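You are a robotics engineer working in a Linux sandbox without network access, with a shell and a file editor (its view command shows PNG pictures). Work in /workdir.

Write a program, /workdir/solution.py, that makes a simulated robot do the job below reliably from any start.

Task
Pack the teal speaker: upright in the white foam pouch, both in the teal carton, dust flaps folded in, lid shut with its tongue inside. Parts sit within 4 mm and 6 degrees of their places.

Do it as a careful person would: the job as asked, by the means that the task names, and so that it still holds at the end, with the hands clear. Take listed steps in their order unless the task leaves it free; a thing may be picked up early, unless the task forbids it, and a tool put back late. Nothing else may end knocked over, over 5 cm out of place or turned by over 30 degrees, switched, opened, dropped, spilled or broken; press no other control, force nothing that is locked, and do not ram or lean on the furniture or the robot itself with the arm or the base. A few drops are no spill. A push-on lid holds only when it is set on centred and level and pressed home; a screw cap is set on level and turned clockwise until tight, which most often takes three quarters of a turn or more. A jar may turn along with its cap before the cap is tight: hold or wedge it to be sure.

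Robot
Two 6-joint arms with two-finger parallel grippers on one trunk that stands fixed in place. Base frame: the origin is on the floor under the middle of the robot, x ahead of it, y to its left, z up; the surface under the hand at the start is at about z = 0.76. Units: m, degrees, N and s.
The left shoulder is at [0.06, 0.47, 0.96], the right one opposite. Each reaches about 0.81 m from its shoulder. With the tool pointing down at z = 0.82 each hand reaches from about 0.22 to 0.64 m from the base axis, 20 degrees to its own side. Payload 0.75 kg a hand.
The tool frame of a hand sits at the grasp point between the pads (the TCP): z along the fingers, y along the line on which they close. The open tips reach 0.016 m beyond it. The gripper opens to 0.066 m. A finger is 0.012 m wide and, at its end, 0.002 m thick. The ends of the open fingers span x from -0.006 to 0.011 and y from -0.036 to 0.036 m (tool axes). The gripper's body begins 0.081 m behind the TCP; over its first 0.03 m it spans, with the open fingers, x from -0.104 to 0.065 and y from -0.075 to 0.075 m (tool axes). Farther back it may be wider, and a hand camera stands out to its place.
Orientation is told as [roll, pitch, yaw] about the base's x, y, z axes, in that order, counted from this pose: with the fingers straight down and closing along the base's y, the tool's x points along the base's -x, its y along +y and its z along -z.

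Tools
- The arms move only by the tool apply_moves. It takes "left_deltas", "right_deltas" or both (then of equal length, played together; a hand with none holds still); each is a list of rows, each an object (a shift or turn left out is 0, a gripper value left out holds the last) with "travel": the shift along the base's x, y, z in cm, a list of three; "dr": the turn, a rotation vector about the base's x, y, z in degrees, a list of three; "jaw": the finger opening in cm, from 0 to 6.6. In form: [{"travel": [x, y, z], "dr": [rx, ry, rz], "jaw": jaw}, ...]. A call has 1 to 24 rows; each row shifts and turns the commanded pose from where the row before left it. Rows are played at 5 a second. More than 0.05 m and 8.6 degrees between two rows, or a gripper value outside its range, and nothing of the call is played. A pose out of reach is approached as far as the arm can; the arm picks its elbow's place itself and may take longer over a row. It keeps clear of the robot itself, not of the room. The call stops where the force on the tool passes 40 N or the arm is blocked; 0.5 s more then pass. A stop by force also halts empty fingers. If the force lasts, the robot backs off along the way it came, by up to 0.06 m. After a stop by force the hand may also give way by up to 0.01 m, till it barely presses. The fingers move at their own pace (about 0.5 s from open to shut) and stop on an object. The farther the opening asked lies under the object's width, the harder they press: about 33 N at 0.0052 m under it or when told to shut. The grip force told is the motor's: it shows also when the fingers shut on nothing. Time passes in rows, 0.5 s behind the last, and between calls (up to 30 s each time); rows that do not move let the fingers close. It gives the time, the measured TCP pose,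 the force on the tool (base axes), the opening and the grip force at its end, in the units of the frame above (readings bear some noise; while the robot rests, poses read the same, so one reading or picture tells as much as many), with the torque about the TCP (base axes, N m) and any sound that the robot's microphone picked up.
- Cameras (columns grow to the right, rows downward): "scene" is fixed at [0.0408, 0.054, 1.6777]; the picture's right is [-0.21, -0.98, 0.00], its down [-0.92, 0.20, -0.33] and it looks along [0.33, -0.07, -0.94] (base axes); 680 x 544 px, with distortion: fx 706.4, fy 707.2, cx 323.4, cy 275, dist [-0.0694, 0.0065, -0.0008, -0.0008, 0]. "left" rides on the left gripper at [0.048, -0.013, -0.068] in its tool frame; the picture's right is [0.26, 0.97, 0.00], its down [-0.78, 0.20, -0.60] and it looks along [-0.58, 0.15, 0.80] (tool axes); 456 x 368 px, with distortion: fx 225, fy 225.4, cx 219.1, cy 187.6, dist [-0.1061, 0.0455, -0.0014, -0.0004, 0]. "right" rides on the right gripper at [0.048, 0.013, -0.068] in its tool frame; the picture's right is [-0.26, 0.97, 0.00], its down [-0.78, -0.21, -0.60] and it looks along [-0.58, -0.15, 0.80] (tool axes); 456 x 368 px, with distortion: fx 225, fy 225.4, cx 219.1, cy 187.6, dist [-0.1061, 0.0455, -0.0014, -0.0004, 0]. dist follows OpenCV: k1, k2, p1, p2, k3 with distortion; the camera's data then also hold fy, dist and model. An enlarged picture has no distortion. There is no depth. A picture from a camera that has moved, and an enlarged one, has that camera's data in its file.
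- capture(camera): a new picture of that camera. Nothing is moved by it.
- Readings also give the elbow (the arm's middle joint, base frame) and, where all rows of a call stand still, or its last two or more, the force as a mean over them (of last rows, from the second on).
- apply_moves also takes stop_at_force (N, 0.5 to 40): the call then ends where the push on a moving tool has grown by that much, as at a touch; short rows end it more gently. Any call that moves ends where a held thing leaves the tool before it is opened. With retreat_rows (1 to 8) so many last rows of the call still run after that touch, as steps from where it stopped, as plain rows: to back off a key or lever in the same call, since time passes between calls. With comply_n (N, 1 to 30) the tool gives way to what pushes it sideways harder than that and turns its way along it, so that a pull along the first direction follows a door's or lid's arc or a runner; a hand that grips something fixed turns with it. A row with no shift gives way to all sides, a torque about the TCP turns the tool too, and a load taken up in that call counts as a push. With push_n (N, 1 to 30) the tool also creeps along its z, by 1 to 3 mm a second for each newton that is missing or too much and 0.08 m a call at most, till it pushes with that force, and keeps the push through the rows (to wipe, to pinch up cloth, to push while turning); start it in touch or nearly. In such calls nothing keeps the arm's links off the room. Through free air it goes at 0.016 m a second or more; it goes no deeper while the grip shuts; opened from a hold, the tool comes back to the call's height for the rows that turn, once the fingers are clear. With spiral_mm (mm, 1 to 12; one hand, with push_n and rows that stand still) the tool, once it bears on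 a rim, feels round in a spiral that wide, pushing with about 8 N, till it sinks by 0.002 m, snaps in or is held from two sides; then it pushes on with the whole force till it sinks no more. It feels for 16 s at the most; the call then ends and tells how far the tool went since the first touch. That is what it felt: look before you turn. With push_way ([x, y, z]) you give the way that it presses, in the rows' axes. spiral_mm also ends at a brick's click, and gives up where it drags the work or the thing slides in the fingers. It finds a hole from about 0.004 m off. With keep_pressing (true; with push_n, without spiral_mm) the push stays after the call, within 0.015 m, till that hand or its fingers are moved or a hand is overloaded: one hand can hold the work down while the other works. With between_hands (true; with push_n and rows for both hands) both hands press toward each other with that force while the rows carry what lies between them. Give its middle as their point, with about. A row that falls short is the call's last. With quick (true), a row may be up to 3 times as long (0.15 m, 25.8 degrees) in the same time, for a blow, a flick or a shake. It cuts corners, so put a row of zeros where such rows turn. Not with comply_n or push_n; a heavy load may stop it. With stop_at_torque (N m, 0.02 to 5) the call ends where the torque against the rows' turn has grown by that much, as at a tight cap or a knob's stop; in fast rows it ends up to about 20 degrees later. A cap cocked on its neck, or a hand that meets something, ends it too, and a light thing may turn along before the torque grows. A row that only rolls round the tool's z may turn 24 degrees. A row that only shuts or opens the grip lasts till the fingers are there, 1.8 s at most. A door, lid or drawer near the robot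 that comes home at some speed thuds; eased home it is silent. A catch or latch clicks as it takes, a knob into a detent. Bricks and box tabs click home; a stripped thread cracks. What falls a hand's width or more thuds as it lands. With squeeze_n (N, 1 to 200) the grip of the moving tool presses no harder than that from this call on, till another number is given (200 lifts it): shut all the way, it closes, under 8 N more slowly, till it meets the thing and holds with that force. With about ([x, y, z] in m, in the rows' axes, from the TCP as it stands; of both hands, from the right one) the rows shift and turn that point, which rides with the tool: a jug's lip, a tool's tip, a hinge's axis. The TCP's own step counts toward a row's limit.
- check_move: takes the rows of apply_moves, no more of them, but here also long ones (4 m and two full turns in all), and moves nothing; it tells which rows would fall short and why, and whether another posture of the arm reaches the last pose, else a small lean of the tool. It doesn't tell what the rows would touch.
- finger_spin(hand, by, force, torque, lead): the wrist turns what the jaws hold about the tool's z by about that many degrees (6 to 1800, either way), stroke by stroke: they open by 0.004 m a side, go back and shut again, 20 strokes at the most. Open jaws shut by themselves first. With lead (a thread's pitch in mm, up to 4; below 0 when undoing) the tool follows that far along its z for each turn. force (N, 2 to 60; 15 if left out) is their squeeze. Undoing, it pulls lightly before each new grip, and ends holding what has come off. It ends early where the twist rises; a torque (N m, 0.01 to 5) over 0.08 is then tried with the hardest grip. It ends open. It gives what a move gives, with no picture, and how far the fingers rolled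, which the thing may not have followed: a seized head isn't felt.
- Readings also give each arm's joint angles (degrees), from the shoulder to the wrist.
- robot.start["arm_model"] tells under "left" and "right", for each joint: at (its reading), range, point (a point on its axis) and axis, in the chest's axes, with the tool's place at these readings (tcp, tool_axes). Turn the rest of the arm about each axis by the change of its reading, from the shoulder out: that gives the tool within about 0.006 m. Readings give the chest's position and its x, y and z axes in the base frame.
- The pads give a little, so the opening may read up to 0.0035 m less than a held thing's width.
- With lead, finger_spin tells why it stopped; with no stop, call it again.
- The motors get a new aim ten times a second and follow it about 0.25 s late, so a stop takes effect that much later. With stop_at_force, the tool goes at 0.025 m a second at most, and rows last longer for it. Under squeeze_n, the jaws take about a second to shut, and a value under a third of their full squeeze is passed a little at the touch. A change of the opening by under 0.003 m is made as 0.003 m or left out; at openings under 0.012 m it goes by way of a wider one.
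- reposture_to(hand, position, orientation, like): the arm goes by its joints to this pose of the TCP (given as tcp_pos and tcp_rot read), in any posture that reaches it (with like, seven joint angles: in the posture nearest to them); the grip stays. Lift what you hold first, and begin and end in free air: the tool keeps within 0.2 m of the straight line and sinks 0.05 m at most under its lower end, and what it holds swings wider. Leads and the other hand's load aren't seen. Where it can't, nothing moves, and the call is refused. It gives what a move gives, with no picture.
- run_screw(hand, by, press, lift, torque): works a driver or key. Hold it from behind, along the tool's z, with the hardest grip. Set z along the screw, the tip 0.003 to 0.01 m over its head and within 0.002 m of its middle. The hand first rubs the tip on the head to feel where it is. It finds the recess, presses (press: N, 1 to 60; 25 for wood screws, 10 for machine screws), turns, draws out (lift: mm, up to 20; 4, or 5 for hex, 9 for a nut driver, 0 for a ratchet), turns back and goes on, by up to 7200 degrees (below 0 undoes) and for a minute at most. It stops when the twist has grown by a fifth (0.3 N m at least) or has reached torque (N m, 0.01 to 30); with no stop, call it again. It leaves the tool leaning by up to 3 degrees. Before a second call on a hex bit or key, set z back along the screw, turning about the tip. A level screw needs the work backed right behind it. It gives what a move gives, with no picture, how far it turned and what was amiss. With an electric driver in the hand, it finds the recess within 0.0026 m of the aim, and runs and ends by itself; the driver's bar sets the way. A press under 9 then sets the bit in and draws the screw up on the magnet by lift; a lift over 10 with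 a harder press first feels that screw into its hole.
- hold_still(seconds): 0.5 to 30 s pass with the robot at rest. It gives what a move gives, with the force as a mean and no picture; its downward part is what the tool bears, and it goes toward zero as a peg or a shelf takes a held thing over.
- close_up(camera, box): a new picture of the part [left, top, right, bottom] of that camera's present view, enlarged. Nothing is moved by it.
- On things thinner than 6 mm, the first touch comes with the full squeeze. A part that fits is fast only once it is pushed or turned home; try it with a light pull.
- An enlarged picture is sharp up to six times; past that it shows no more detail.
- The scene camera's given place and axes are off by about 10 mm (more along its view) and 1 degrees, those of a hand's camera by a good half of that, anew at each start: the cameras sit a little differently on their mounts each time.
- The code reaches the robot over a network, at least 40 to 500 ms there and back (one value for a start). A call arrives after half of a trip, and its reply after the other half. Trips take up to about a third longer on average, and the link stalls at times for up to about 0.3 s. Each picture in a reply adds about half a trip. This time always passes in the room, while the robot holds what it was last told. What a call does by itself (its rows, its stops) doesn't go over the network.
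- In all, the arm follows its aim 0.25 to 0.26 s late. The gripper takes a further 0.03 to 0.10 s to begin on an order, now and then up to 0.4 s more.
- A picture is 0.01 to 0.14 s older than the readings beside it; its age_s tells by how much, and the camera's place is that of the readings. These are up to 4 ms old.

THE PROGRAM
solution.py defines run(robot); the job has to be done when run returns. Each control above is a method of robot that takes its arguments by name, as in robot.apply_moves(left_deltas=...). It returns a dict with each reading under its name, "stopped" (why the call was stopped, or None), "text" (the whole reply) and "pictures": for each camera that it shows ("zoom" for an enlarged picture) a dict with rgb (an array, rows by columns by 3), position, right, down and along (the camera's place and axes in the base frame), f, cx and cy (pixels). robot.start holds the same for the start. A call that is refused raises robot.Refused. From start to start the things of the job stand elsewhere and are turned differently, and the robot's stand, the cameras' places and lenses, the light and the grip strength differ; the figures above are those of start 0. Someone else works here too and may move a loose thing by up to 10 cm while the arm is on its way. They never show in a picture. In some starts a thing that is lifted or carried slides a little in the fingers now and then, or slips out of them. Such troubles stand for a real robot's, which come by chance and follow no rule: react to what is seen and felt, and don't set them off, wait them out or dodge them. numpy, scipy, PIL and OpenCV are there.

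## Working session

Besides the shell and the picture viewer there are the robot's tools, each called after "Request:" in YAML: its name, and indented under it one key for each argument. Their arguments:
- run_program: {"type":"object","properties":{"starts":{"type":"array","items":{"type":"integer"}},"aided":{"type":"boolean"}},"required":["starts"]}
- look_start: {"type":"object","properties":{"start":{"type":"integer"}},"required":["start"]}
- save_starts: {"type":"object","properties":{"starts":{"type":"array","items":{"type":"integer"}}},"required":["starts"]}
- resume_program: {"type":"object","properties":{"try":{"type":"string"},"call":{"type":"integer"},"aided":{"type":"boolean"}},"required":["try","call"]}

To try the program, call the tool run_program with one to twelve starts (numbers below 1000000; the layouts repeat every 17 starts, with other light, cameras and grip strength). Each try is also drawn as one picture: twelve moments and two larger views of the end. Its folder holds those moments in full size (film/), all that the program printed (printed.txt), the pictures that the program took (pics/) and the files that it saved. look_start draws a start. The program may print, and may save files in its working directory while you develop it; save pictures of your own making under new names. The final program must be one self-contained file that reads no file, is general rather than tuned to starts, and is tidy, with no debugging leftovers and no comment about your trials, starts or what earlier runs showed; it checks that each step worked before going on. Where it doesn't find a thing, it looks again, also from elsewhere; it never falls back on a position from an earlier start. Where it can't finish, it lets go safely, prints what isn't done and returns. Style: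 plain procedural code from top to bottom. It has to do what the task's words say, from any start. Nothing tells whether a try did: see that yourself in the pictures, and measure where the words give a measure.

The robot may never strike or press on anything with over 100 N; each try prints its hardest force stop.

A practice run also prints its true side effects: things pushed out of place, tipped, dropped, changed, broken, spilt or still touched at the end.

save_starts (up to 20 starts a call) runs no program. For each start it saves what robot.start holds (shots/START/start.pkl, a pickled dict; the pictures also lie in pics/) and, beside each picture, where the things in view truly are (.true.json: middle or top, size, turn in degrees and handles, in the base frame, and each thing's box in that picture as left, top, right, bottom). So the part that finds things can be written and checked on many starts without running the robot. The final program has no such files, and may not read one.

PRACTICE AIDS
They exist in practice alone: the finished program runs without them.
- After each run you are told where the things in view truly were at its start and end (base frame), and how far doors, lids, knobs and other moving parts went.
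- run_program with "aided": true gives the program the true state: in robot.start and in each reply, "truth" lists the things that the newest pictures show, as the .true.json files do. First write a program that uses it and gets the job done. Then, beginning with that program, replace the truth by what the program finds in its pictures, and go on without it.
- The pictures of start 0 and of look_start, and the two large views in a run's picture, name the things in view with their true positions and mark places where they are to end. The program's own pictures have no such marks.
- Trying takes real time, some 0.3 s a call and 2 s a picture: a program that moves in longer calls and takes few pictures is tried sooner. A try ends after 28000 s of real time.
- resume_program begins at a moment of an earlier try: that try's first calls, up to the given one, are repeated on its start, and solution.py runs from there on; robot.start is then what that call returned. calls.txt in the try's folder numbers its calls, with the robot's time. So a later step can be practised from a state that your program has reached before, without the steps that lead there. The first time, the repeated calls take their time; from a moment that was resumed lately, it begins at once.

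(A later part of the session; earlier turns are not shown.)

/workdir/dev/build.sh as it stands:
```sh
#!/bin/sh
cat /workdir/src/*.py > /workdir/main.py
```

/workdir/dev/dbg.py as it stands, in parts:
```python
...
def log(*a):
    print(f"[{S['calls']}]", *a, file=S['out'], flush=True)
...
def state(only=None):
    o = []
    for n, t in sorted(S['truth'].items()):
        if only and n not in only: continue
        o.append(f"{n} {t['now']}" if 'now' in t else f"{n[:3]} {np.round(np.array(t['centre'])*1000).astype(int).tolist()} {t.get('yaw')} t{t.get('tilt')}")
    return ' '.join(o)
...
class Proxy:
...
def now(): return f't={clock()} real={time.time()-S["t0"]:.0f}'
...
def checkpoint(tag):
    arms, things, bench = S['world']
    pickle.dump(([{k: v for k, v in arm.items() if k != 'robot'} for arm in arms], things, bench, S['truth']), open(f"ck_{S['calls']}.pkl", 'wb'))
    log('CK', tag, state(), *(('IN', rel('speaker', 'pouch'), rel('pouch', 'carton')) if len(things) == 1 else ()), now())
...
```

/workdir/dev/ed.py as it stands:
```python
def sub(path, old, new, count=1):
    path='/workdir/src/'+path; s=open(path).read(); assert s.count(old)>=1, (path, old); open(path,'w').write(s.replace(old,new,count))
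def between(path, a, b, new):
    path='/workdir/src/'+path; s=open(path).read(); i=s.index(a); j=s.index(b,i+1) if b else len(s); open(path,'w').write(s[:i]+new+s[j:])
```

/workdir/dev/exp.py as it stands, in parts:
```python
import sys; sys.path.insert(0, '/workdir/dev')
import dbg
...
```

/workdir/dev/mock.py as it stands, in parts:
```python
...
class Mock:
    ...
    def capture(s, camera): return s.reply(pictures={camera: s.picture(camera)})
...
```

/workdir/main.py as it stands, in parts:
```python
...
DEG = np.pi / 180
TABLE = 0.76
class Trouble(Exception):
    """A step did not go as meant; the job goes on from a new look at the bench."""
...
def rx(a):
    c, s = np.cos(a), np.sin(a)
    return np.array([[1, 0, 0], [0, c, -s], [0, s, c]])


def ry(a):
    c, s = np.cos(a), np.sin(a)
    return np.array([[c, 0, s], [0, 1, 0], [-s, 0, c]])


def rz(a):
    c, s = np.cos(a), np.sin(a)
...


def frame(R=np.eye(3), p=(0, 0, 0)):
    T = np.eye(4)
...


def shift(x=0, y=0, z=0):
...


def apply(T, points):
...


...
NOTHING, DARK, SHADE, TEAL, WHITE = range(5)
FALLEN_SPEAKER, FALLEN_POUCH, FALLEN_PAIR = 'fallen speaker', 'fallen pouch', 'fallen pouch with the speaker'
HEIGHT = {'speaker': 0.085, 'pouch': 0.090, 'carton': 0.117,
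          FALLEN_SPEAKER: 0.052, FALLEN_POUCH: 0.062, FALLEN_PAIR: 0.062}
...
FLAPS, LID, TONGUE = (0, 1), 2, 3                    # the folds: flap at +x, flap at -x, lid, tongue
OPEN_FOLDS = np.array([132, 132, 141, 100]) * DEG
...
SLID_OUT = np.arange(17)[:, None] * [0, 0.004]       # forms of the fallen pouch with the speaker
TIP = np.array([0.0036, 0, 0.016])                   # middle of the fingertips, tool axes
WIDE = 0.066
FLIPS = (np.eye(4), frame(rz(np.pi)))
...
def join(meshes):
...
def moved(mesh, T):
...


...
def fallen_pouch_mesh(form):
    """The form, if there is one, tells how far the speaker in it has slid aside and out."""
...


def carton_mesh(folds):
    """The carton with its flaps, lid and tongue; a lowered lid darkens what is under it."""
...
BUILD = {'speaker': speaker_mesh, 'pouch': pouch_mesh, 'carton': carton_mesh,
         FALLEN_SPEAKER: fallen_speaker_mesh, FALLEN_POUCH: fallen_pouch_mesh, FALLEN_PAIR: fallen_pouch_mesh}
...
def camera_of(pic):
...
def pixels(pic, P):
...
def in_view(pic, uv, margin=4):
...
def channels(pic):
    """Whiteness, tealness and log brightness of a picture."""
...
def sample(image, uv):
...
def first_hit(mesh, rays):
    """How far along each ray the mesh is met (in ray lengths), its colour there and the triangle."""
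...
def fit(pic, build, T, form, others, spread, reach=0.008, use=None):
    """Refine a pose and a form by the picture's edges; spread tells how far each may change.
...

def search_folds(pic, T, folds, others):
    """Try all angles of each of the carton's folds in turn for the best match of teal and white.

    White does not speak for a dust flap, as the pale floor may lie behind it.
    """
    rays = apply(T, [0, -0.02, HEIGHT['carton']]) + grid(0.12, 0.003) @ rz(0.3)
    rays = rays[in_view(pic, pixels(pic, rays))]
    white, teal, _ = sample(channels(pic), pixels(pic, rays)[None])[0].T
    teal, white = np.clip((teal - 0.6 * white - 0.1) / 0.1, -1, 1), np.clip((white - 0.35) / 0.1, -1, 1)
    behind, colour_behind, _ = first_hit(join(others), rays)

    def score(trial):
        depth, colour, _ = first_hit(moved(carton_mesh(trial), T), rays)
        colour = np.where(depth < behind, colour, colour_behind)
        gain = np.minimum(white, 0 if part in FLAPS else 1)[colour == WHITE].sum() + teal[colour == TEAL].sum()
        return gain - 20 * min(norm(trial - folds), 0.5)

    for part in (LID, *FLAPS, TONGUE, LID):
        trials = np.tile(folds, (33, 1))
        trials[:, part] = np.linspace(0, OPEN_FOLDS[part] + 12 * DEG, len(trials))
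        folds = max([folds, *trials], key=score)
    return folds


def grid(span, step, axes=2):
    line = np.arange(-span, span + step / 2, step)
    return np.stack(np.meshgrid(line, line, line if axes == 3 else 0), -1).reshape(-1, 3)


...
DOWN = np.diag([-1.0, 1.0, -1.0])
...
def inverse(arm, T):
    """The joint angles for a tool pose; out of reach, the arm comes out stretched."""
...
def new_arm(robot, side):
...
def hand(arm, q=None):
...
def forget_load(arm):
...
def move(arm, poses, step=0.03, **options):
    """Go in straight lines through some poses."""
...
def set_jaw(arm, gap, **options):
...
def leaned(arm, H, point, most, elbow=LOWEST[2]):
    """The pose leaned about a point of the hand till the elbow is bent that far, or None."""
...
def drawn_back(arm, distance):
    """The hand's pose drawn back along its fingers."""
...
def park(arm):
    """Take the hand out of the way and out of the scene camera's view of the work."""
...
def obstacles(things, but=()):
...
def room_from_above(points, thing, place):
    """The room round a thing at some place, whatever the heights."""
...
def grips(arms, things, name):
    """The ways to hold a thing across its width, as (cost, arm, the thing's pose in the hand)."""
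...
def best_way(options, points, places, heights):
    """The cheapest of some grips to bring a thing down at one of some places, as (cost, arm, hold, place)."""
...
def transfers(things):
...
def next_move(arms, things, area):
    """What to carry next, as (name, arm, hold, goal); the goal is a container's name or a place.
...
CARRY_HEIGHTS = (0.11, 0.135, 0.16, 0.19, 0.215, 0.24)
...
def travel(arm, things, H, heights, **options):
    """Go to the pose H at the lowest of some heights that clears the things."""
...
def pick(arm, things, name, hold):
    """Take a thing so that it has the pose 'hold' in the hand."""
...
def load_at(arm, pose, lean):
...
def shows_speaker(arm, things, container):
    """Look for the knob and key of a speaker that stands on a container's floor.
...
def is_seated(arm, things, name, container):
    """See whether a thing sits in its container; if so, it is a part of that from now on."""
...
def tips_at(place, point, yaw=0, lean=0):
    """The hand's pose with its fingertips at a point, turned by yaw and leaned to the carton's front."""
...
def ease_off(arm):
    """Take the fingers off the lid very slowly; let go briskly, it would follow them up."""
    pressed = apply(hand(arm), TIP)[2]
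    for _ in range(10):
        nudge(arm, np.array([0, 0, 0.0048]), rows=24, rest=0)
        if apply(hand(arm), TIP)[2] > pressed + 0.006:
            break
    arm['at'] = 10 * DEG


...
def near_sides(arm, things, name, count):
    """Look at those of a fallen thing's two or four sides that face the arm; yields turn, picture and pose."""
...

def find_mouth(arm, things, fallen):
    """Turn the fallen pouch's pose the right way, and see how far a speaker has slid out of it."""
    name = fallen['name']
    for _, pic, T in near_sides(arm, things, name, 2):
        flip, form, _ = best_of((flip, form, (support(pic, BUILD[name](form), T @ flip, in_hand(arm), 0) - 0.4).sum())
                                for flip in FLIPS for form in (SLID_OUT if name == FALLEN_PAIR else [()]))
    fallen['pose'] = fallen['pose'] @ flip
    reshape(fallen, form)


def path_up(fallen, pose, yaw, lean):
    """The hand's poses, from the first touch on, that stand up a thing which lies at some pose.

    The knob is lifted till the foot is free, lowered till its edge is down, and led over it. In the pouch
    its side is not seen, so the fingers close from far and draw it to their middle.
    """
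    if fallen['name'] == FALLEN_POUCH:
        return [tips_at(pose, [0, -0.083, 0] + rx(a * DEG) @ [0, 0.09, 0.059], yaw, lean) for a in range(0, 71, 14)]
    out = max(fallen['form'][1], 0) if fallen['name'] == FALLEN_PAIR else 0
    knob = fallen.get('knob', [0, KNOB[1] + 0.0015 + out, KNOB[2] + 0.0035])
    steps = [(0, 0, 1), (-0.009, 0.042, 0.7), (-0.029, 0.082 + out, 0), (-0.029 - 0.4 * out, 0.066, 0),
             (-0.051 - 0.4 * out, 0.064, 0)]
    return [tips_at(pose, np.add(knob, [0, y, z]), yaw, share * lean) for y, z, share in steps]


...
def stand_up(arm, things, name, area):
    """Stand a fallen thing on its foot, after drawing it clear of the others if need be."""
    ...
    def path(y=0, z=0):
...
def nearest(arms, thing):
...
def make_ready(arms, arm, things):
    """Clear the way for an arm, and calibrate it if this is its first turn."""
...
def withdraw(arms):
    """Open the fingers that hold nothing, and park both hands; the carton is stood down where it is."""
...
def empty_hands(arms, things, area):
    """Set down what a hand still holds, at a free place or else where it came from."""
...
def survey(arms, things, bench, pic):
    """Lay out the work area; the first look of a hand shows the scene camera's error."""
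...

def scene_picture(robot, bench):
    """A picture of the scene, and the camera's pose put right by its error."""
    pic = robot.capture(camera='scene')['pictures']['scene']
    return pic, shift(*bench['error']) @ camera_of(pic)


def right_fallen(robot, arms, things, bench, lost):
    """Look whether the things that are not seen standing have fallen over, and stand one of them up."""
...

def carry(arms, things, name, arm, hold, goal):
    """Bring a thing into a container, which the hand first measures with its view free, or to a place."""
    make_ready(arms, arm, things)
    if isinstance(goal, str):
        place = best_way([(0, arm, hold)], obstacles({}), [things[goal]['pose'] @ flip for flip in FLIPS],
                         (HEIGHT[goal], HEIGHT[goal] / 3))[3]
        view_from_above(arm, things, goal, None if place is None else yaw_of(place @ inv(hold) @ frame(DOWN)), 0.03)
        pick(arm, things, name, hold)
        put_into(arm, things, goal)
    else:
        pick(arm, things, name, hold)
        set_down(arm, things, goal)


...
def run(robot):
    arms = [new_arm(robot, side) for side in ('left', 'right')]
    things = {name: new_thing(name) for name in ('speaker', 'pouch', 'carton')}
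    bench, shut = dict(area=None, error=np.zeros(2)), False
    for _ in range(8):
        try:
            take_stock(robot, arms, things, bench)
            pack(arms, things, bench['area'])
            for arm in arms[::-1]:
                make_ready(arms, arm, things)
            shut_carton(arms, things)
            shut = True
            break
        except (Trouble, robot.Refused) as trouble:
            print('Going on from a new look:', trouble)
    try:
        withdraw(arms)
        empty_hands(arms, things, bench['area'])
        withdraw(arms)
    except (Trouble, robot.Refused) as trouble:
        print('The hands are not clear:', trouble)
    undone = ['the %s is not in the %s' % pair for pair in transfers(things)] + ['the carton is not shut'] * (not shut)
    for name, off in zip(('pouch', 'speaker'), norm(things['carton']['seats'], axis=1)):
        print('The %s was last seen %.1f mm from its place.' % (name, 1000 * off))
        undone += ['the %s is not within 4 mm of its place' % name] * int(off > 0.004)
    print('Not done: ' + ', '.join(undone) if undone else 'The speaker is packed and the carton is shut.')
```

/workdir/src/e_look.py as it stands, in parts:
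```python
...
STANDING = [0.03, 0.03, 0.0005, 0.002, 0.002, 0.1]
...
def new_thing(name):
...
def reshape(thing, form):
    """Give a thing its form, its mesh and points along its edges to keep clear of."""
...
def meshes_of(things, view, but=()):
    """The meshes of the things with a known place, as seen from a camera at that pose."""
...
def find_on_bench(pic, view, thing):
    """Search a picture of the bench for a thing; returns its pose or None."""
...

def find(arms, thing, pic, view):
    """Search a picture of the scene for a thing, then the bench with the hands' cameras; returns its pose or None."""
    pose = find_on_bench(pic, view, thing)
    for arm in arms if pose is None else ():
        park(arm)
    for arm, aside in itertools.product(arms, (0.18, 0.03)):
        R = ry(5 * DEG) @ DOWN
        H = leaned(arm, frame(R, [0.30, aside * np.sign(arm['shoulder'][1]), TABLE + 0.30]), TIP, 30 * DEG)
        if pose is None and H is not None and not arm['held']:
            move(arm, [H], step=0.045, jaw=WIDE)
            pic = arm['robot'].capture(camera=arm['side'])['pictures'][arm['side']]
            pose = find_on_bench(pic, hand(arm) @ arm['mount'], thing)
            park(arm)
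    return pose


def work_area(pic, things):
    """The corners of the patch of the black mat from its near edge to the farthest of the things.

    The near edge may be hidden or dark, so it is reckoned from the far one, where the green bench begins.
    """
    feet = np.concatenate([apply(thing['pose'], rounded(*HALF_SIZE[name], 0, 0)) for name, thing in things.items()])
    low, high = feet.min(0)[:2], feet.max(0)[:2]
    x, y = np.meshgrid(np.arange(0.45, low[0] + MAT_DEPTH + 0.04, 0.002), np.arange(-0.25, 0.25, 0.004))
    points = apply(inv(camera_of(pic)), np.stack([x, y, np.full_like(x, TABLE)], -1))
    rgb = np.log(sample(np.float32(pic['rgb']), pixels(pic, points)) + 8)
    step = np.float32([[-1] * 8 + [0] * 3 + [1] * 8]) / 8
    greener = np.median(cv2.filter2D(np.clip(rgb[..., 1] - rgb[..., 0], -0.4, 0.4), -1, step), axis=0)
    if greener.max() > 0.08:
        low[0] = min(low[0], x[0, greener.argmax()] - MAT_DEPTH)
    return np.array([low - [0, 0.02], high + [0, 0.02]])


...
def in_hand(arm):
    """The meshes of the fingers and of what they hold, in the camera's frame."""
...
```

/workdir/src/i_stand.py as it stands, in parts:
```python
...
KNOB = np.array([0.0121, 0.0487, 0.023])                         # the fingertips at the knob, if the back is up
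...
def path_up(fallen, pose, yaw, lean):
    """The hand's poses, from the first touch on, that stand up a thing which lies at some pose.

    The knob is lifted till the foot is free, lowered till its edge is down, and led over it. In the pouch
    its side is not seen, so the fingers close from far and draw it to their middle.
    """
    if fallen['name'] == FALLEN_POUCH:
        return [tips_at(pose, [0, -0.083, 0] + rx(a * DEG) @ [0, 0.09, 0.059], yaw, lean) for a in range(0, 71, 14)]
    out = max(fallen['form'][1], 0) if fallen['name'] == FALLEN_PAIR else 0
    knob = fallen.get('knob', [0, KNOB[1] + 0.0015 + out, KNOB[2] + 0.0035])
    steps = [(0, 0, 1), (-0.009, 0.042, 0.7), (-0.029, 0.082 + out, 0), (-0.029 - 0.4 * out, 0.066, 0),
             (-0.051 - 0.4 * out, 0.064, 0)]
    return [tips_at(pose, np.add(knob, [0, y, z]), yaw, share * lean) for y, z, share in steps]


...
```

View /tmp/m.png

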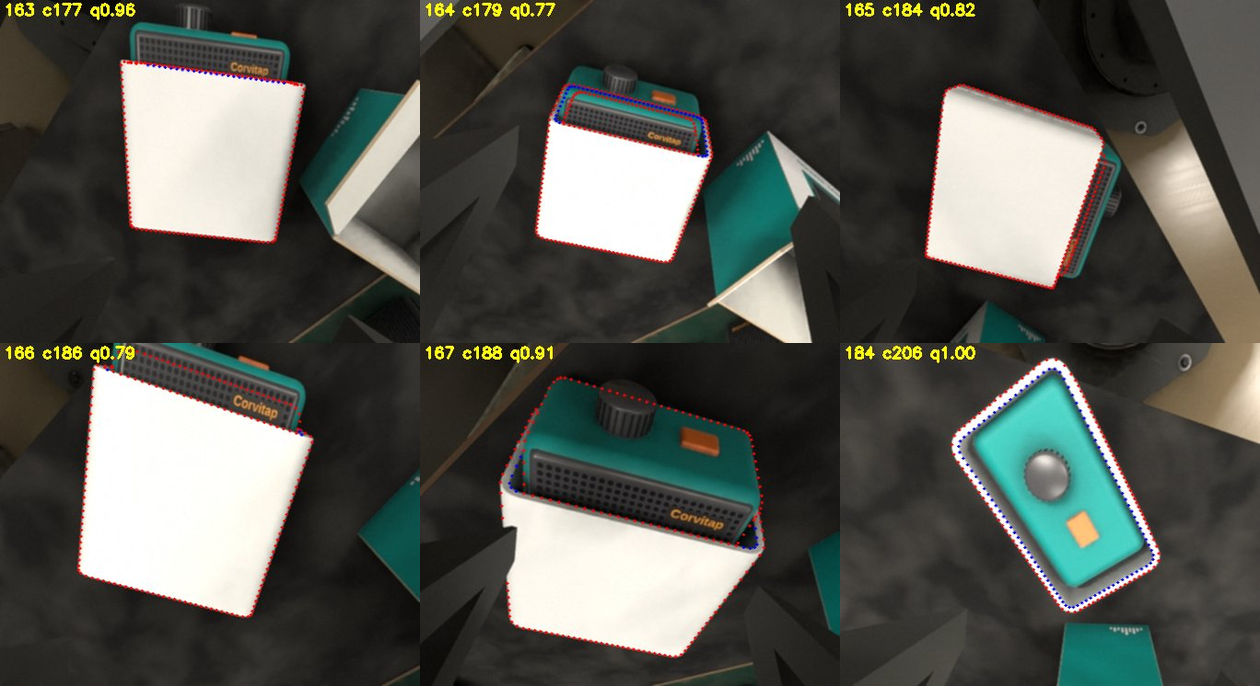

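```bash
cd /workdir; python3 - <<'E'
import sys; sys.path.insert(0,'/workdir/dev')
from ed import *
between('c_vision.py', "def search_folds(", "def grid(", '''def colour_match(pic, rays, others):
    """A function of a mesh: the colours met along some rays, and how teal and how white the picture is there."""
    rays = rays[in_view(pic, pixels(pic, rays))]
    white, teal, _ = sample(channels(pic), pixels(pic, rays)[None])[0].T
    teal, white = np.clip((teal - 0.6 * white - 0.1) / 0.1, -1, 1), np.clip((white - 0.35) / 0.1, -1, 1)
    behind, colour_behind, _ = first_hit(join(others), rays)

    def match(mesh):
        depth, colour, _ = first_hit(mesh, rays)
        colour = np.where(depth < behind, colour, colour_behind)
        return teal[colour == TEAL], white[colour == WHITE]

    return match


def search_folds(pic, T, folds, others):
    """Try all angles of each of the carton's folds in turn for the best match of teal and white.

    White does not speak for a dust flap, as the pale floor may lie behind it.
    """
    match = colour_match(pic, apply(T, [0, -0.02, HEIGHT['carton']]) + grid(0.12, 0.003) @ rz(0.3), others)

    def score(trial):
        teal, white = match(moved(carton_mesh(trial), T))
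        return np.minimum(white, 0 if part in FLAPS else 1).sum() + teal.sum() - 20 * min(norm(trial - folds), 0.5)

    for part in (LID, *FLAPS, TONGUE, LID):
        trials = np.tile(folds, (33, 1))
        trials[:, part] = np.linspace(0, OPEN_FOLDS[part] + 12 * DEG, len(trials))
        folds = max([folds, *trials], key=score)
    return folds


''')
sub('c_vision.py', '''    """A function of a mesh: the colours met along some rays, and how teal and how white the picture is there."""''',
'''    """A function that tells how teal the picture is where a mesh should make it so, and how white, from -1 to 1."""''')
between('e_look.py', "def find(arms, thing, pic, view):", "def work_area", '''def find(arms, guises, pic, view):
    """Search a picture of the scene, then the bench with the hands' cameras, for any of a thing's guises.

    Returns the one that is seen, with its pose noted, or None.
    """
    def seen_in(pic, view):
        for thing in guises:
            pose = find_on_bench(pic, view, thing)
            if pose is not None:
                thing['pose'] = pose
                return thing
        return None

    seen = seen_in(pic, view)
    for arm in arms if seen is None else ():
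        park(arm)
    for arm, aside in itertools.product(arms, (0.18, 0.03)):
        R = ry(5 * DEG) @ DOWN
        H = leaned(arm, frame(R, [0.30, aside * np.sign(arm['shoulder'][1]), TABLE + 0.30]), TIP, 30 * DEG)
        if seen is None and H is not None and not arm['held']:
            move(arm, [H], step=0.045, jaw=WIDE)
            pic = arm['robot'].capture(camera=arm['side'])['pictures'][arm['side']]
            seen = seen_in(pic, hand(arm) @ arm['mount'])
            park(arm)
    return seen


''')
between('i_stand.py', "def find_mouth(", "def path_up", '''def find_mouth(arm, things, fallen):
    """Turn the fallen pouch's pose the right way, and see how far a speaker has slid out of it."""
    name = fallen['name']
    _, pic, T = next(near_sides(arm, things, name, 2))
    match = colour_match(pic, apply(T, grid(0.15, 0.0025) @ rz(0.3)),
                         in_hand(arm) + meshes_of(things, hand(arm) @ arm['mount'], but=[name]))

    def score(trial):
        teal, white = match(moved(BUILD[name](trial[1]), T @ trial[0]))
        return np.maximum(teal, -0.1).sum() + white.sum()

    flip, form = max(itertools.product(FLIPS, SLID_OUT if name == FALLEN_PAIR else [()]), key=score)
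    fallen['pose'] = fallen['pose'] @ flip
    reshape(fallen, form)


''')
between('z_run.py', "def scene_picture(", "def carry(", '''def right_fallen(arms, things, fallen, area):
    """Stand up one of the fallen things. The speaker is in the pouch only if it is known nowhere else."""
    around = {name: thing for name, thing in things.items() if name not in fallen}
    if 'pouch' in fallen and ('speaker' in fallen or things['speaker']['pose'] is not None
                              or any(arm['held'] for arm in arms)):
        fallen['pouch'] = dict(new_thing(FALLEN_POUCH), pose=fallen['pouch']['pose'])
    thing = fallen.get('speaker') or fallen['pouch']
    arm = nearest(arms, thing)
    make_ready(arms, arm, around)
    stand_up(arm, {**around, **{each['name']: each for each in fallen.values()}}, thing['name'], area)
    raise Trouble('the %s had to be stood up' % thing['name'])


def take_stock(robot, arms, things, bench):
    """Find every thing anew, also one that has dropped into its container or fallen over, and free the hands."""
    withdraw(arms)
    pic, first, fallen = robot.capture(camera='scene')['pictures']['scene'], dict(transfers(things)[:1]), {}
    for name, guise in (('carton', None), ('pouch', FALLEN_PAIR), ('speaker', FALLEN_SPEAKER)):
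        thing, begun = things.get(name), bench['area'] is not None
        if thing is None or any(arm['held'] is thing for arm in arms):
            continue
        thing['touches'] += 1
        if name in first and begun and not fallen and things[first[name]]['pose'] is not None:
            arm, thing['pose'] = nearest(arms, things[first[name]]), None
            make_ready(arms, arm, things)
            if is_seated(arm, things, name, first[name]):
                continue
        guises = [thing, new_thing(guise)] if guise and begun else [thing]
        seen = find(arms, guises, pic, shift(*bench['error']) @ camera_of(pic))
        if seen is None and not fallen:
            raise Trouble('the %s is not in sight' % name)
        if seen is None:
            thing['pose'] = None
        elif seen is not thing:
            fallen[name] = seen
        if name == 'pouch' and thing['contents']:
            arm = nearest(arms, seen)
            make_ready(arms, arm, things)
            if fallen or not shows_speaker(arm, things, name):
                thing.update(contents=[], seats=thing['seats'][:0])
                things['speaker'] = new_thing('speaker')
    if fallen:
        right_fallen(arms, things, fallen, bench['area'])
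    if bench['area'] is None:
        survey(arms, things, bench, pic)
    empty_hands(arms, things, bench['area'])


''')
sub('z_run.py', "for _ in range(8):\n        try:", "for _ in range(10):\n        try:")
E
sh dev/build.sh; cat > /tmp/t.py <<'E'
import sys, json, time, pickle; sys.path.insert(0,'/workdir')
from main import *
from PIL import Image
def load(p):
    pic=json.load(open(p+'.json')); pic={k:(np.array(v) if isinstance(v,list) else v) for k,v in pic.items()}; pic['rgb']=np.array(Image.open(p+'.png').convert('RGB')); return pic
d='/workdir/runs/079_start1014/'
arms, things, bench, truth = pickle.load(open(d+'ck_175.pkl','rb')); arm=arms[0]; arm['gap']=WIDE
for p,pose in (('211_zoom',(316,11,38)),('213_zoom',(316,11,38)),('218_zoom',(295,-30,37)),('223_zoom',(295,-29,37))):
    pic=load(d+'pics/'+p); arm['q']=inverse(arm, camera_of(pic) @ inv(arm['given'])); view=hand(arm)@arm['mount']
    T=inv(view)@frame(rz(pose[2]*DEG),[pose[0]/1000,pose[1]/1000,TABLE])
    T,_,q=fit(pic,fallen_pouch_mesh,T,np.zeros(0),in_hand(arm),STANDING)
    t=time.time()
    match = colour_match(pic, apply(T, grid(0.15, 0.0025) @ rz(0.3)), in_hand(arm) + meshes_of({'carton':things['carton']}, view))
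    for flip in FLIPS:
        sc=[]
        for form in SLID_OUT:
            teal,white=match(moved(fallen_pouch_mesh(form),T@flip)); sc.append(np.maximum(teal,-0.1).sum()+white.sum())
        print(p,round(q,2),np.round(sc).astype(int), 4*np.argmax(sc))
    print(time.time()-t)
E
python3 /tmp/t.py
```

```text
211_zoom 0.96 [2895 2889 2883 2879 2877 2924 2917 2909 2905 2904 2904 2904 2904 2904
 2904 2904 2904] 20
211_zoom 0.96 [2909 2909 2906 2898 2890 2882 2874 2866 2858 2850 2842 2834 2826 2817
 2809 2801 2793] 0
1.0727951526641846
213_zoom 0.76 [3559 3627 3688 3722 3742 3759 3754 3750 3743 3735 3729 3722 3715 3708
 3701 3694 3688] 20
213_zoom 0.76 [3109 3109 3109 3109 3101 3093 3086 3077 3069 3061 3053 3045 3037 3030
 3025 3021 3018] 0
1.155355453491211
218_zoom 1.0 [2485 2484 2477 2473 2471 2504 2496 2487 2479 2471 2462 2454 2445 2436
 2428 2419 2411] 20
218_zoom 1.0 [2485 2484 2476 2468 2459 2451 2442 2434 2426 2417 2409 2400 2392 2383
 2374 2371 2370] 0
0.6879453659057617
223_zoom 0.67 [3829 3879 3946 3990 4062 4095 4087 4078 4069 4062 4055 4050 4046 4044
 4042 4040 4040] 20
223_zoom 0.67 [2657 2657 2657 2657 2657 2657 2652 2649 2647 2647 2647 2647 2647 2647
 2647 2647 2647] 0
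0.6980466842651367
```

```bash
cd /workdir; python3 - <<'E'
import sys; sys.path.insert(0,'/workdir/dev')
from ed import *
sub('i_stand.py', "np.maximum(teal, -0.1)", "np.maximum(teal, -0.03)")
between('i_stand.py', "    out = max(fallen['form'][1], 0)", "    return [tips_at(pose, np.add", '''    knob, steps = fallen.get('knob'), [(0, 0, 1), (-0.009, 0.042, 0.7), (-0.029, 0.082, 0), (-0.029, 0.066, 0), (-0.051, 0.064, 0)]
    if knob is None:
        out = max(fallen['form'][1], 0)
        knob = KNOB * [0, 1, 1] + [0, 0.0015 + out, 0.0035]
        steps[2:] = (-0.029, 0.082 + out, 0), (-0.029, 0.074, 0), (-0.037, 0.067, 0)
''')
E
sh dev/build.sh
cat > dev/exp.py <<'E'
import sys; sys.path.insert(0, '/workdir/dev')
import dbg
from dbg import *
m = dbg.m
_move = m.move
def move(arm, poses, step=0.03, **k):
    if step != 0.006 or not k.get('touching'): return _move(arm, poses, step, **k)
    for H in poses:
        r = _move(arm, [H], step, **k); log('    way', (apply(hand(arm), TIP)*1000).round(), 'aim', (apply(H, TIP)*1000).round(), state(['pouch', 'speaker']))
    return r
m.move = move
def stock(robot, arms, things, bench, n=3):
    for _ in range(n):
        try: m.take_stock(robot, arms, things, bench); print('OK', state(['speaker', 'pouch']), now(), flush=True); return True
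        except Trouble as e: print(' trouble', e, state(['speaker', 'pouch']), flush=True); checkpoint('trouble')
    return False
def topple(arms, things, bench, rng):
    points = obstacles(things, but=['pouch']); area = bench['area']
    for _ in range(3000):
        flat = frame(rz(rng.uniform(0, 360) * DEG), [*rng.uniform(area[0] + 0.05, area[1] - 0.03), TABLE])
        lie = flat @ shift(y=0.06)
        if room_from_above(points, new_thing(FALLEN_POUCH), lie) < 0.015 or room_from_above(points, things['pouch'], flat) < 0.015: continue
        if not ((lie[:2, 3] > area[0] + 0.06).all() and (lie[:2, 3] < area[1] - 0.03).all()): continue
        place = flat @ frame(rx(-42 * DEG), [0, 0, 0.026]) @ FLIPS[rng.integers(2)]
        cost, arm, hold, place = best_way(grips(arms, things, 'pouch'), points, [place], (0.02, 0))
        if arm is not None and cost < 12: break
    else: return False
    m.make_ready(arms, arm, things); m.pick(arm, things, 'pouch', hold)
    m.travel(arm, things, load_at(arm, shift(z=0.02) @ place, 10), (0.05, *CARRY_HEIGHTS))
    m.move(arm, [load_at(arm, place, 5)], step=0.008, touching=True)
    m.set_jaw(arm, WIDE); forget_load(arm); m.move(arm, [drawn_back(arm, 0.08)], step=0.01)
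    things['pouch']['pose'] = None
    print('toppled', state(['speaker', 'pouch']), now(), flush=True); checkpoint('toppled')
    return True
def run(robot):
    robot = Proxy(robot); seed = int(abs(robot.start['truth'][0]['centre'][0]) * 1e4) + int(robot.start['pictures']['scene']['rgb'].sum() % 1000)
    rng = np.random.default_rng(seed)
    arms = [new_arm(robot, side) for side in ('left', 'right')]
    things = {name: new_thing(name) for name in ('speaker', 'pouch', 'carton')}
    bench = dict(area=None, error=np.zeros(2))
    if not stock(robot, arms, things, bench): return
    for loaded in (False, True, True):
        try:
            while loaded and 'speaker' in things: m.carry(arms, things, *m.next_move(arms, things, bench['area']))
            if not topple(arms, things, bench, rng): print('no way to topple'); continue
        except Trouble as e: print('carry trouble', e)
        if not stock(robot, arms, things, bench): return
E
cp dev/exp.py solution.py
```

```text
(no output)
```

Request:
run_program:
  starts: [85,86,87,88]
  aided: true

```text
start 85: the program ran to its end; ended at 153 s after 54 calls; force stops 0; side effects: none; picture: runs/080_start85/film.png
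truly, at the start (base frame, m): teal carton middle [0.386, 0.155, 0.819], turned -56.0 degrees; white foam pouch middle [0.435, -0.034, 0.805], turned 177.0 degrees; teal speaker middle [0.297, -0.122, 0.808], turned 43.0 degrees; tongue of the teal carton middle [0.32, 0.111, 0.926], turned to 100.0 degrees (shut 90.0, open 0.0); teal carton lid middle [0.337, 0.122, 0.899], turned to 140.1 degrees (shut 0.0, open 90.0); right teal dust flap middle [0.347, 0.21, 0.889], turned to 132.0 degrees (shut 0.0, open 90.0); left teal dust flap middle [0.422, 0.098, 0.889], turned to 132.0 degrees (shut 0.0, open 90.0); volume knob middle [0.565, -0.157, 0.85], turned to 60.0 degrees (shut 0.0, open 120.0); power key middle [0.562, -0.064, 0.846], slid to -0.0 (shut 0.0, open 0.002); power key middle [0.567, -0.184, 0.846], slid to -0.0 (shut 0.0, open 0.002); volume knob middle [0.563, -0.037, 0.85], turned to 60.0 degrees (shut 0.0, open 120.0); volume knob middle [0.554, 0.083, 0.85], turned to 60.0 degrees (shut 0.0, open 120.0); carrying strap middle [0.555, -0.106, 0.809], turned to -0.0 degrees (shut 0.0, open 180.0); power key middle [0.557, 0.056, 0.846], slid to -0.0 (shut 0.0, open 0.002); portable speaker middle [0.565, -0.182, 0.802], turned -87.0 degrees; portable speaker middle [0.56, -0.062, 0.802], turned -96.0 degrees
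truly, at the end (base frame, m): teal carton middle [0.386, 0.155, 0.819], turned -56.0 degrees; white foam pouch middle [0.418, -0.063, 0.791], turned 169.0 degrees; teal speaker middle [0.297, -0.122, 0.808], turned 43.0 degrees; power key middle [0.562, -0.064, 0.846], slid to -0.0 (shut 0.0, open 0.002); volume knob middle [0.563, -0.037, 0.85], turned to 60.0 degrees (shut 0.0, open 120.0); left teal dust flap middle [0.422, 0.098, 0.889], turned to 132.0 degrees (shut 0.0, open 90.0); volume knob middle [0.565, -0.157, 0.85], turned to 60.0 degrees (shut 0.0, open 120.0); carrying strap middle [0.555, -0.106, 0.809], turned to -0.0 degrees (shut 0.0, open 180.0); power key middle [0.567, -0.184, 0.846], slid to -0.0 (shut 0.0, open 0.002); portable speaker middle [0.56, -0.062, 0.802], turned -96.0 degrees; tongue of the teal carton middle [0.32, 0.111, 0.926], turned to 100.0 degrees (shut 90.0, open 0.0); power key middle [0.557, 0.056, 0.846], slid to -0.0 (shut 0.0, open 0.002); carrying strap middle [0.558, 0.014, 0.809], turned to -0.0 degrees (shut 0.0, open 180.0); teal carton lid middle [0.337, 0.122, 0.899], turned to 140.1 degrees (shut 0.0, open 90.0); volume knob middle [0.554, 0.083, 0.85], turned to 60.0 degrees (shut 0.0, open 120.0); portable speaker middle [0.565, -0.182, 0.802], turned -87.0 degrees
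truly, parts that move: tongue of the teal carton turns from 90 (shut) to 0 (open) degrees: 100 at the start, 100 to 100 on the way, 100 at the end; teal carton lid turns from 0 (shut) to 90 (open) degrees: 140.1 at the start, 140.1 to 140.1 on the way, 140.1 at the end; right teal dust flap turns from 0 (shut) to 90 (open) degrees: 132 at the start, 132 to 132 on the way, 132 at the end; left teal dust flap turns from 0 (shut) to 90 (open) degrees: 132 at the start, 132 to 132 on the way, 132 at the end; volume knob turns from 0 (shut) to 120 (open) degrees: 60 at the start, 60 to 60 on the way, 60 at the end; power key slides from 0 (shut) to 2 (open) mm: -0 at the start, -0 to -0 on the way, -0 at the end; volume knob turns from 0 (shut) to 120 (open) degrees: 60 at the start, 60 to 60 on the way, 60 at the end; volume knob turns from 0 (shut) to 120 (open) degrees: 60 at the start, 60 to 60 on the way, 60 at the end
OK pou [435, -34, 805] 177.0 t0 spe [297, -122, 808] 43.0 t0 t=51.0 real=142
toppled pou [418, -63, 791] 169.0 t90 spe [297, -122, 808] 43.0 t0 t=76.4 real=203
 trouble the pouch is not where it was seen before pou [418, -63, 791] 169.0 t90 spe [297, -122, 808] 43.0 t0
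 trouble the pouch is not where it was seen before pou [418, -63, 791] 169.0 t90 spe [297, -122, 808] 43.0 t0
 trouble the pouch is not where it was seen before pou [418, -63, 791] 169.0 t90 spe [297, -122, 808] 43.0 t0

start 86: the program ran to its end; ended at 314 s after 136 calls; force stops 0; side effects: none; picture: runs/080_start86/film.png
truly, at the start (base frame, m): teal carton middle [0.46, 0.149, 0.819], turned -169.0 degrees; white foam pouch middle [0.416, -0.03, 0.805], turned 156.0 degrees; teal speaker middle [0.42, -0.175, 0.808], turned -88.0 degrees; left teal dust flap middle [0.394, 0.138, 0.889], turned to 132.0 degrees (shut 0.0, open 90.0); power key middle [0.662, -0.114, 0.846], slid to -0.0 (shut 0.0, open 0.002); volume knob middle [0.663, -0.087, 0.85], turned to 60.0 degrees (shut 0.0, open 120.0); right teal dust flap middle [0.525, 0.165, 0.889], turned to 132.0 degrees (shut 0.0, open 90.0); teal carton lid middle [0.448, 0.208, 0.899], turned to 140.1 degrees (shut 0.0, open 90.0); volume knob middle [0.665, -0.207, 0.85], turned to 60.0 degrees (shut 0.0, open 120.0); carrying strap middle [0.655, -0.156, 0.809], turned to -0.0 degrees (shut 0.0, open 180.0); tongue of the teal carton middle [0.444, 0.227, 0.926], turned to 100.0 degrees (shut 90.0, open 0.0); power key middle [0.667, -0.234, 0.846], slid to -0.0 (shut 0.0, open 0.002); portable speaker middle [0.66, -0.111, 0.802], turned -96.0 degrees; power key middle [0.657, 0.006, 0.846], slid to -0.0 (shut 0.0, open 0.002); carrying strap middle [0.658, -0.036, 0.809], turned to -0.0 degrees (shut 0.0, open 180.0); volume knob middle [0.654, 0.033, 0.85], turned to 60.0 degrees (shut 0.0, open 120.0)
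truly, at the end (base frame, m): teal carton middle [0.46, 0.149, 0.819], turned -169.0 degrees; white foam pouch middle [0.411, -0.19, 0.791], turned 153.0 degrees; teal speaker middle [0.403, -0.197, 0.789], turned 153.0 degrees; volume knob middle [0.665, -0.207, 0.85], turned to 60.0 degrees (shut 0.0, open 120.0); power key middle [0.667, -0.234, 0.846], slid to -0.0 (shut 0.0, open 0.002); power key middle [0.662, -0.114, 0.846], slid to -0.0 (shut 0.0, open 0.002); carrying strap middle [0.655, -0.156, 0.809], turned to -0.0 degrees (shut 0.0, open 180.0); check scale middle [0.46, -0.43, 0.769], turned -90.0 degrees; volume knob middle [0.663, -0.087, 0.85], turned to 60.0 degrees (shut 0.0, open 120.0); portable speaker middle [0.665, -0.231, 0.802], turned -87.0 degrees; carrying strap middle [0.667, -0.276, 0.809], turned to -0.0 degrees (shut 0.0, open 180.0); portable speaker middle [0.66, -0.111, 0.802], turned -96.0 degrees; tongue of the teal carton middle [0.444, 0.227, 0.926], turned to 100.0 degrees (shut 90.0, open 0.0); check scale tare button middle [0.374, -0.485, 0.779], slid to -0.0 (shut 0.0, open 0.002); power key middle [0.657, 0.006, 0.846], slid to -0.0 (shut 0.0, open 0.002); teal carton lid middle [0.448, 0.208, 0.899], turned to 140.1 degrees (shut 0.0, open 90.0)
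truly, parts that move: left teal dust flap turns from 0 (shut) to 90 (open) degrees: 132 at the start, 132 to 132 on the way, 132 at the end; power key slides from 0 (shut) to 2 (open) mm: -0 at the start, -0 to -0 on the way, -0 at the end; volume knob turns from 0 (shut) to 120 (open) degrees: 60 at the start, 60 to 60 on the way, 60 at the end; right teal dust flap turns from 0 (shut) to 90 (open) degrees: 132 at the start, 132 to 132 on the way, 132 at the end; teal carton lid turns from 0 (shut) to 90 (open) degrees: 140.1 at the start, 140.1 to 140.1 on the way, 140.1 at the end; volume knob turns from 0 (shut) to 120 (open) degrees: 60 at the start, 60 to 60 on the way, 60 at the end; carrying strap turns from 0 (shut) to 180 (open) degrees: -0 at the start, -0 to -0 on the way, -0 at the end; tongue of the teal carton turns from 90 (shut) to 0 (open) degrees: 100 at the start, 100 to 100 on the way, 100 at the end
OK pou [416, -30, 805] 156.0 t0 spe [420, -175, 808] -88.0 t0 t=49.3 real=135
carry trouble the right arm does not reach its work
OK pou [492, -15, 805] 155.0 t0 spe [420, -175, 808] -88.0 t0 t=87.9 real=228
toppled pou [411, -190, 791] 153.0 t90 spe [403, -197, 789] 153.0 t90 t=223.8 real=583
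 trouble the pouch is not where it was seen before pou [411, -190, 791] 153.0 t90 spe [403, -197, 789] 153.0 t90
 trouble the pouch is not where it was seen before pou [411, -190, 791] 153.0 t90 spe [403, -197, 789] 153.0 t90
 trouble the pouch is not where it was seen before pou [411, -190, 791] 153.0 t90 spe [403, -197, 789] 153.0 t90

start 87: the program ran to its end; ended at 648 s after 256 calls; force stops 0; side effects: none; picture: runs/080_start87/film.png
truly, at the start (base frame, m): teal carton middle [0.35, -0.005, 0.819], turned 48.0 degrees; white foam pouch middle [0.447, -0.164, 0.805], turned 30.0 degrees; teal speaker middle [0.473, 0.044, 0.808], turned -103.0 degrees; left teal dust flap middle [0.396, 0.044, 0.889], turned to 132.0 degrees (shut 0.0, open 90.0); tongue of the teal carton middle [0.409, -0.058, 0.926], turned to 100.0 degrees (shut 90.0, open 0.0); teal carton lid middle [0.394, -0.044, 0.899], turned to 140.1 degrees (shut 0.0, open 90.0); right teal dust flap middle [0.306, -0.056, 0.889], turned to 132.0 degrees (shut 0.0, open 90.0); right dust flap middle [0.621, 0.118, 0.894], turned to 90.0 degrees (shut 0.0, open 90.0); volume knob middle [0.554, -0.067, 0.85], turned to 60.0 degrees (shut 0.0, open 120.0); left dust flap middle [0.623, 0.006, 0.894], turned to 90.0 degrees (shut 0.0, open 90.0); power key middle [0.557, -0.094, 0.846], slid to -0.0 (shut 0.0, open 0.002); tuck flap middle [0.653, 0.063, 0.952], turned to 12.0 degrees (shut 90.0, open 0.0); volume knob middle [0.563, -0.187, 0.85], turned to 60.0 degrees (shut 0.0, open 120.0); power key middle [0.562, -0.214, 0.846], slid to -0.0 (shut 0.0, open 0.002); carton lid middle [0.655, 0.063, 0.911], turned to 90.0 degrees (shut 0.0, open 90.0); carrying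 strap middle [0.558, -0.136, 0.809], turned to -0.0 degrees (shut 0.0, open 180.0)
truly, at the end (base frame, m): teal carton middle [0.264, 0.044, 0.819], turned 89.0 degrees; white foam pouch middle [0.369, -0.16, 0.805], turned 145.0 degrees; teal speaker middle [0.37, -0.162, 0.812], turned 144.0 degrees; right teal dust flap middle [0.265, -0.023, 0.889], turned to 132.2 degrees (shut 0.0, open 90.0); tongue of the teal carton middle [0.344, 0.043, 0.925], turned to 100.0 degrees (shut 90.0, open 0.0); volume knob middle [0.563, -0.187, 0.85], turned to 60.0 degrees (shut 0.0, open 120.0); teal carton lid middle [0.324, 0.043, 0.899], turned to 141.0 degrees (shut 0.0, open 90.0); power key middle [0.562, -0.214, 0.846], slid to -0.0 (shut 0.0, open 0.002); power key middle [0.557, -0.094, 0.846], slid to -0.0 (shut 0.0, open 0.002); volume knob middle [0.554, -0.067, 0.85], turned to 60.0 degrees (shut 0.0, open 120.0); carrying strap middle [0.558, -0.136, 0.809], turned to -0.0 degrees (shut 0.0, open 180.0); portable speaker middle [0.56, -0.211, 0.802], turned -96.0 degrees; carrying strap middle [0.555, -0.256, 0.809], turned to -0.0 degrees (shut 0.0, open 180.0); volume knob middle [0.565, -0.307, 0.85], turned to 60.0 degrees (shut 0.0, open 120.0); portable speaker middle [0.555, -0.091, 0.802], turned -86.0 degrees; power key middle [0.567, -0.334, 0.846], slid to -0.0 (shut 0.0, open 0.002)
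truly, parts that move: left teal dust flap turns from 0 (shut) to 90 (open) degrees: 132 at the start, 132 to 132.1 on the way, 132.1 at the end; tongue of the teal carton turns from 90 (shut) to 0 (open) degrees: 100 at the start, 100 to 100 on the way, 100 at the end; teal carton lid turns from 0 (shut) to 90 (open) degrees: 140.1 at the start, 140.1 to 141 on the way, 141 at the end; right teal dust flap turns from 0 (shut) to 90 (open) degrees: 132 at the start, 132 to 132.2 on the way, 132.2 at the end; right dust flap turns from 0 (shut) to 90 (open) degrees: 90 at the start, 90 to 90 on the way, 90 at the end; volume knob turns from 0 (shut) to 120 (open) degrees: 60 at the start, 60 to 60 on the way, 60 at the end; left dust flap turns from 0 (shut) to 90 (open) degrees: 90 at the start, 90 to 90 on the way, 90 at the end; power key slides from 0 (shut) to 2 (open) mm: -0 at the start, -0 to -0 on the way, -0 at the end
OK pou [447, -164, 805] 30.0 t0 spe [473, 44, 808] -103.0 t0 t=45.4 real=124
toppled pou [467, -107, 805] -34.0 t0 spe [473, 44, 808] -103.0 t0 t=69.9 real=188
OK pou [467, -107, 805] -34.0 t0 spe [473, 44, 808] -103.0 t0 t=88.1 real=232
toppled pou [437, -168, 791] -127.0 t90 spe [440, -174, 789] -127.0 t90 t=206.8 real=564
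 trouble the fallen pouch with the speaker does not slide clear pou [423, -166, 791] -125.0 t90 spe [429, -173, 789] -125.0 t90
 trouble the fallen pouch with the speaker had to be stood up pou [431, -186, 805] -115.0 t0 spe [429, -186, 812] -115.0 t0
OK pou [431, -186, 805] -115.0 t0 spe [429, -186, 812] -115.0 t0 t=486.2 real=1289
toppled pou [391, -145, 791] 147.0 t90 spe [384, -149, 789] 147.0 t90 t=513.9 real=1375
 trouble the right arm was stopped: stopped in row 20 (right hand): the held thing left the tool; the commanded pose is now the measured one pou [369, -160, 805] 145.0 t0 spe [370, -162, 812] 144.0 t0
OK pou [369, -160, 805] 145.0 t0 spe [370, -162, 812] 144.0 t0 t=648.0 real=1767

start 88: the program ran to its end; ended at 147 s after 56 calls; force stops 1, the hardest at 52 N; side effects: none; picture: runs/080_start88/film.png
truly, at the start (base frame, m): teal carton middle [0.371, 0.135, 0.819], turned 3.0 degrees; white foam pouch middle [0.44, -0.2, 0.805], turned 123.0 degrees; teal speaker middle [0.32, -0.077, 0.808], turned 30.0 degrees; right teal dust flap middle [0.304, 0.13, 0.889], turned to 132.0 degrees (shut 0.0, open 90.0); tongue of the teal carton middle [0.375, 0.056, 0.926], turned to 100.0 degrees (shut 90.0, open 0.0); teal carton lid middle [0.374, 0.076, 0.899], turned to 140.1 degrees (shut 0.0, open 90.0); left teal dust flap middle [0.438, 0.137, 0.889], turned to 132.0 degrees (shut 0.0, open 90.0); power key middle [0.562, -0.114, 0.846], slid to -0.0 (shut 0.0, open 0.002); volume knob middle [0.563, -0.087, 0.85], turned to 60.0 degrees (shut 0.0, open 120.0); volume knob middle [0.565, -0.207, 0.85], turned to 60.0 degrees (shut 0.0, open 120.0); carrying strap middle [0.555, -0.156, 0.809], turned to -0.0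 degrees (shut 0.0, open 180.0); power key middle [0.567, -0.234, 0.846], slid to -0.0 (shut 0.0, open 0.002); portable speaker middle [0.56, -0.111, 0.802], turned -96.0 degrees; power key middle [0.557, 0.006, 0.846], slid to -0.0 (shut 0.0, open 0.002); carrying strap middle [0.558, -0.036, 0.809], turned to -0.0 degrees (shut 0.0, open 180.0); volume knob middle [0.554, 0.033, 0.85], turned to 60.0 degrees (shut 0.0, open 120.0)
truly, at the end (base frame, m): teal carton middle [0.371, 0.135, 0.819], turned 3.0 degrees; white foam pouch middle [0.324, -0.315, 0.806], turned -171.0 degrees; teal speaker middle [0.32, -0.077, 0.808], turned 30.0 degrees; volume knob middle [0.565, -0.207, 0.85], turned to 60.0 degrees (shut 0.0, open 120.0); power key middle [0.567, -0.234, 0.846], slid to -0.0 (shut 0.0, open 0.002); power key middle [0.562, -0.114, 0.846], slid to -0.0 (shut 0.0, open 0.002); volume knob middle [0.563, -0.087, 0.85], turned to 60.0 degrees (shut 0.0, open 120.0); portable speaker middle [0.565, -0.231, 0.802], turned -87.0 degrees; portable speaker middle [0.56, -0.111, 0.802], turned -96.0 degrees; power key middle [0.557, 0.006, 0.846], slid to -0.0 (shut 0.0, open 0.002); torn flat carton middle [0.722, -0.109, 0.762], turned -90.0 degrees; volume knob middle [0.554, 0.033, 0.85], turned to 60.0 degrees (shut 0.0, open 120.0); portable speaker middle [0.555, 0.009, 0.802], turned -86.0 degrees; quick start leaflet middle [0.75, -0.265, 0.761], its own corners [[0.702, -0.24, 0.76], [0.708, -0.299, 0.76], [0.798, -0.29, 0.76], [0.792, -0.231, 0.76]], 100% lying open; left dust flap middle [0.623, 0.106, 0.894], turned to 90.0 degrees (shut 0.0, open 90.0); charging cradle middle [0.735, -0.37, 0.776], turned -90.0 degrees
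truly, parts that move: right teal dust flap turns from 0 (shut) to 90 (open) degrees: 132 at the start, 132 to 132 on the way, 132 at the end; tongue of the teal carton turns from 90 (shut) to 0 (open) degrees: 100 at the start, 100 to 100 on the way, 100 at the end; teal carton lid turns from 0 (shut) to 90 (open) degrees: 140.1 at the start, 140.1 to 140.1 on the way, 140.1 at the end; left teal dust flap turns from 0 (shut) to 90 (open) degrees: 132 at the start, 132 to 132 on the way, 132 at the end; power key slides from 0 (shut) to 2 (open) mm: -0 at the start, -0 to -0 on the way, -0 at the end; volume knob turns from 0 (shut) to 120 (open) degrees: 60 at the start, 60 to 60 on the way, 60 at the end; volume knob turns from 0 (shut) to 120 (open) degrees: 60 at the start, 60 to 60 on the way, 60 at the end; carrying strap turns from 0 (shut) to 180 (open) degrees: -0 at the start, -0 to -0 on the way, -0 at the end
OK pou [440, -200, 805] 123.0 t0 spe [320, -77, 808] 30.0 t0 t=46.4 real=132
toppled pou [347, -176, 791] -48.0 t90 spe [320, -77, 808] 30.0 t0 t=81.1 real=211
 trouble the right hand does not see its work pou [357, -164, 804] -47.0 t115 spe [320, -77, 808] 30.0 t0
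 trouble the right arm was stopped: stopped in row 7 (right hand): the force on the tool passed its limit at 52 N (the readings are from after the stop); the commanded pose is now the measured one pou [316, -294, 813] -169.0 t49 spe [320, -77, 808] 30.0 t0
 trouble the pouch is not where it was seen before pou [324, -315, 806] -171.0 t76 spe [320, -77, 808] 30.0 t0
```

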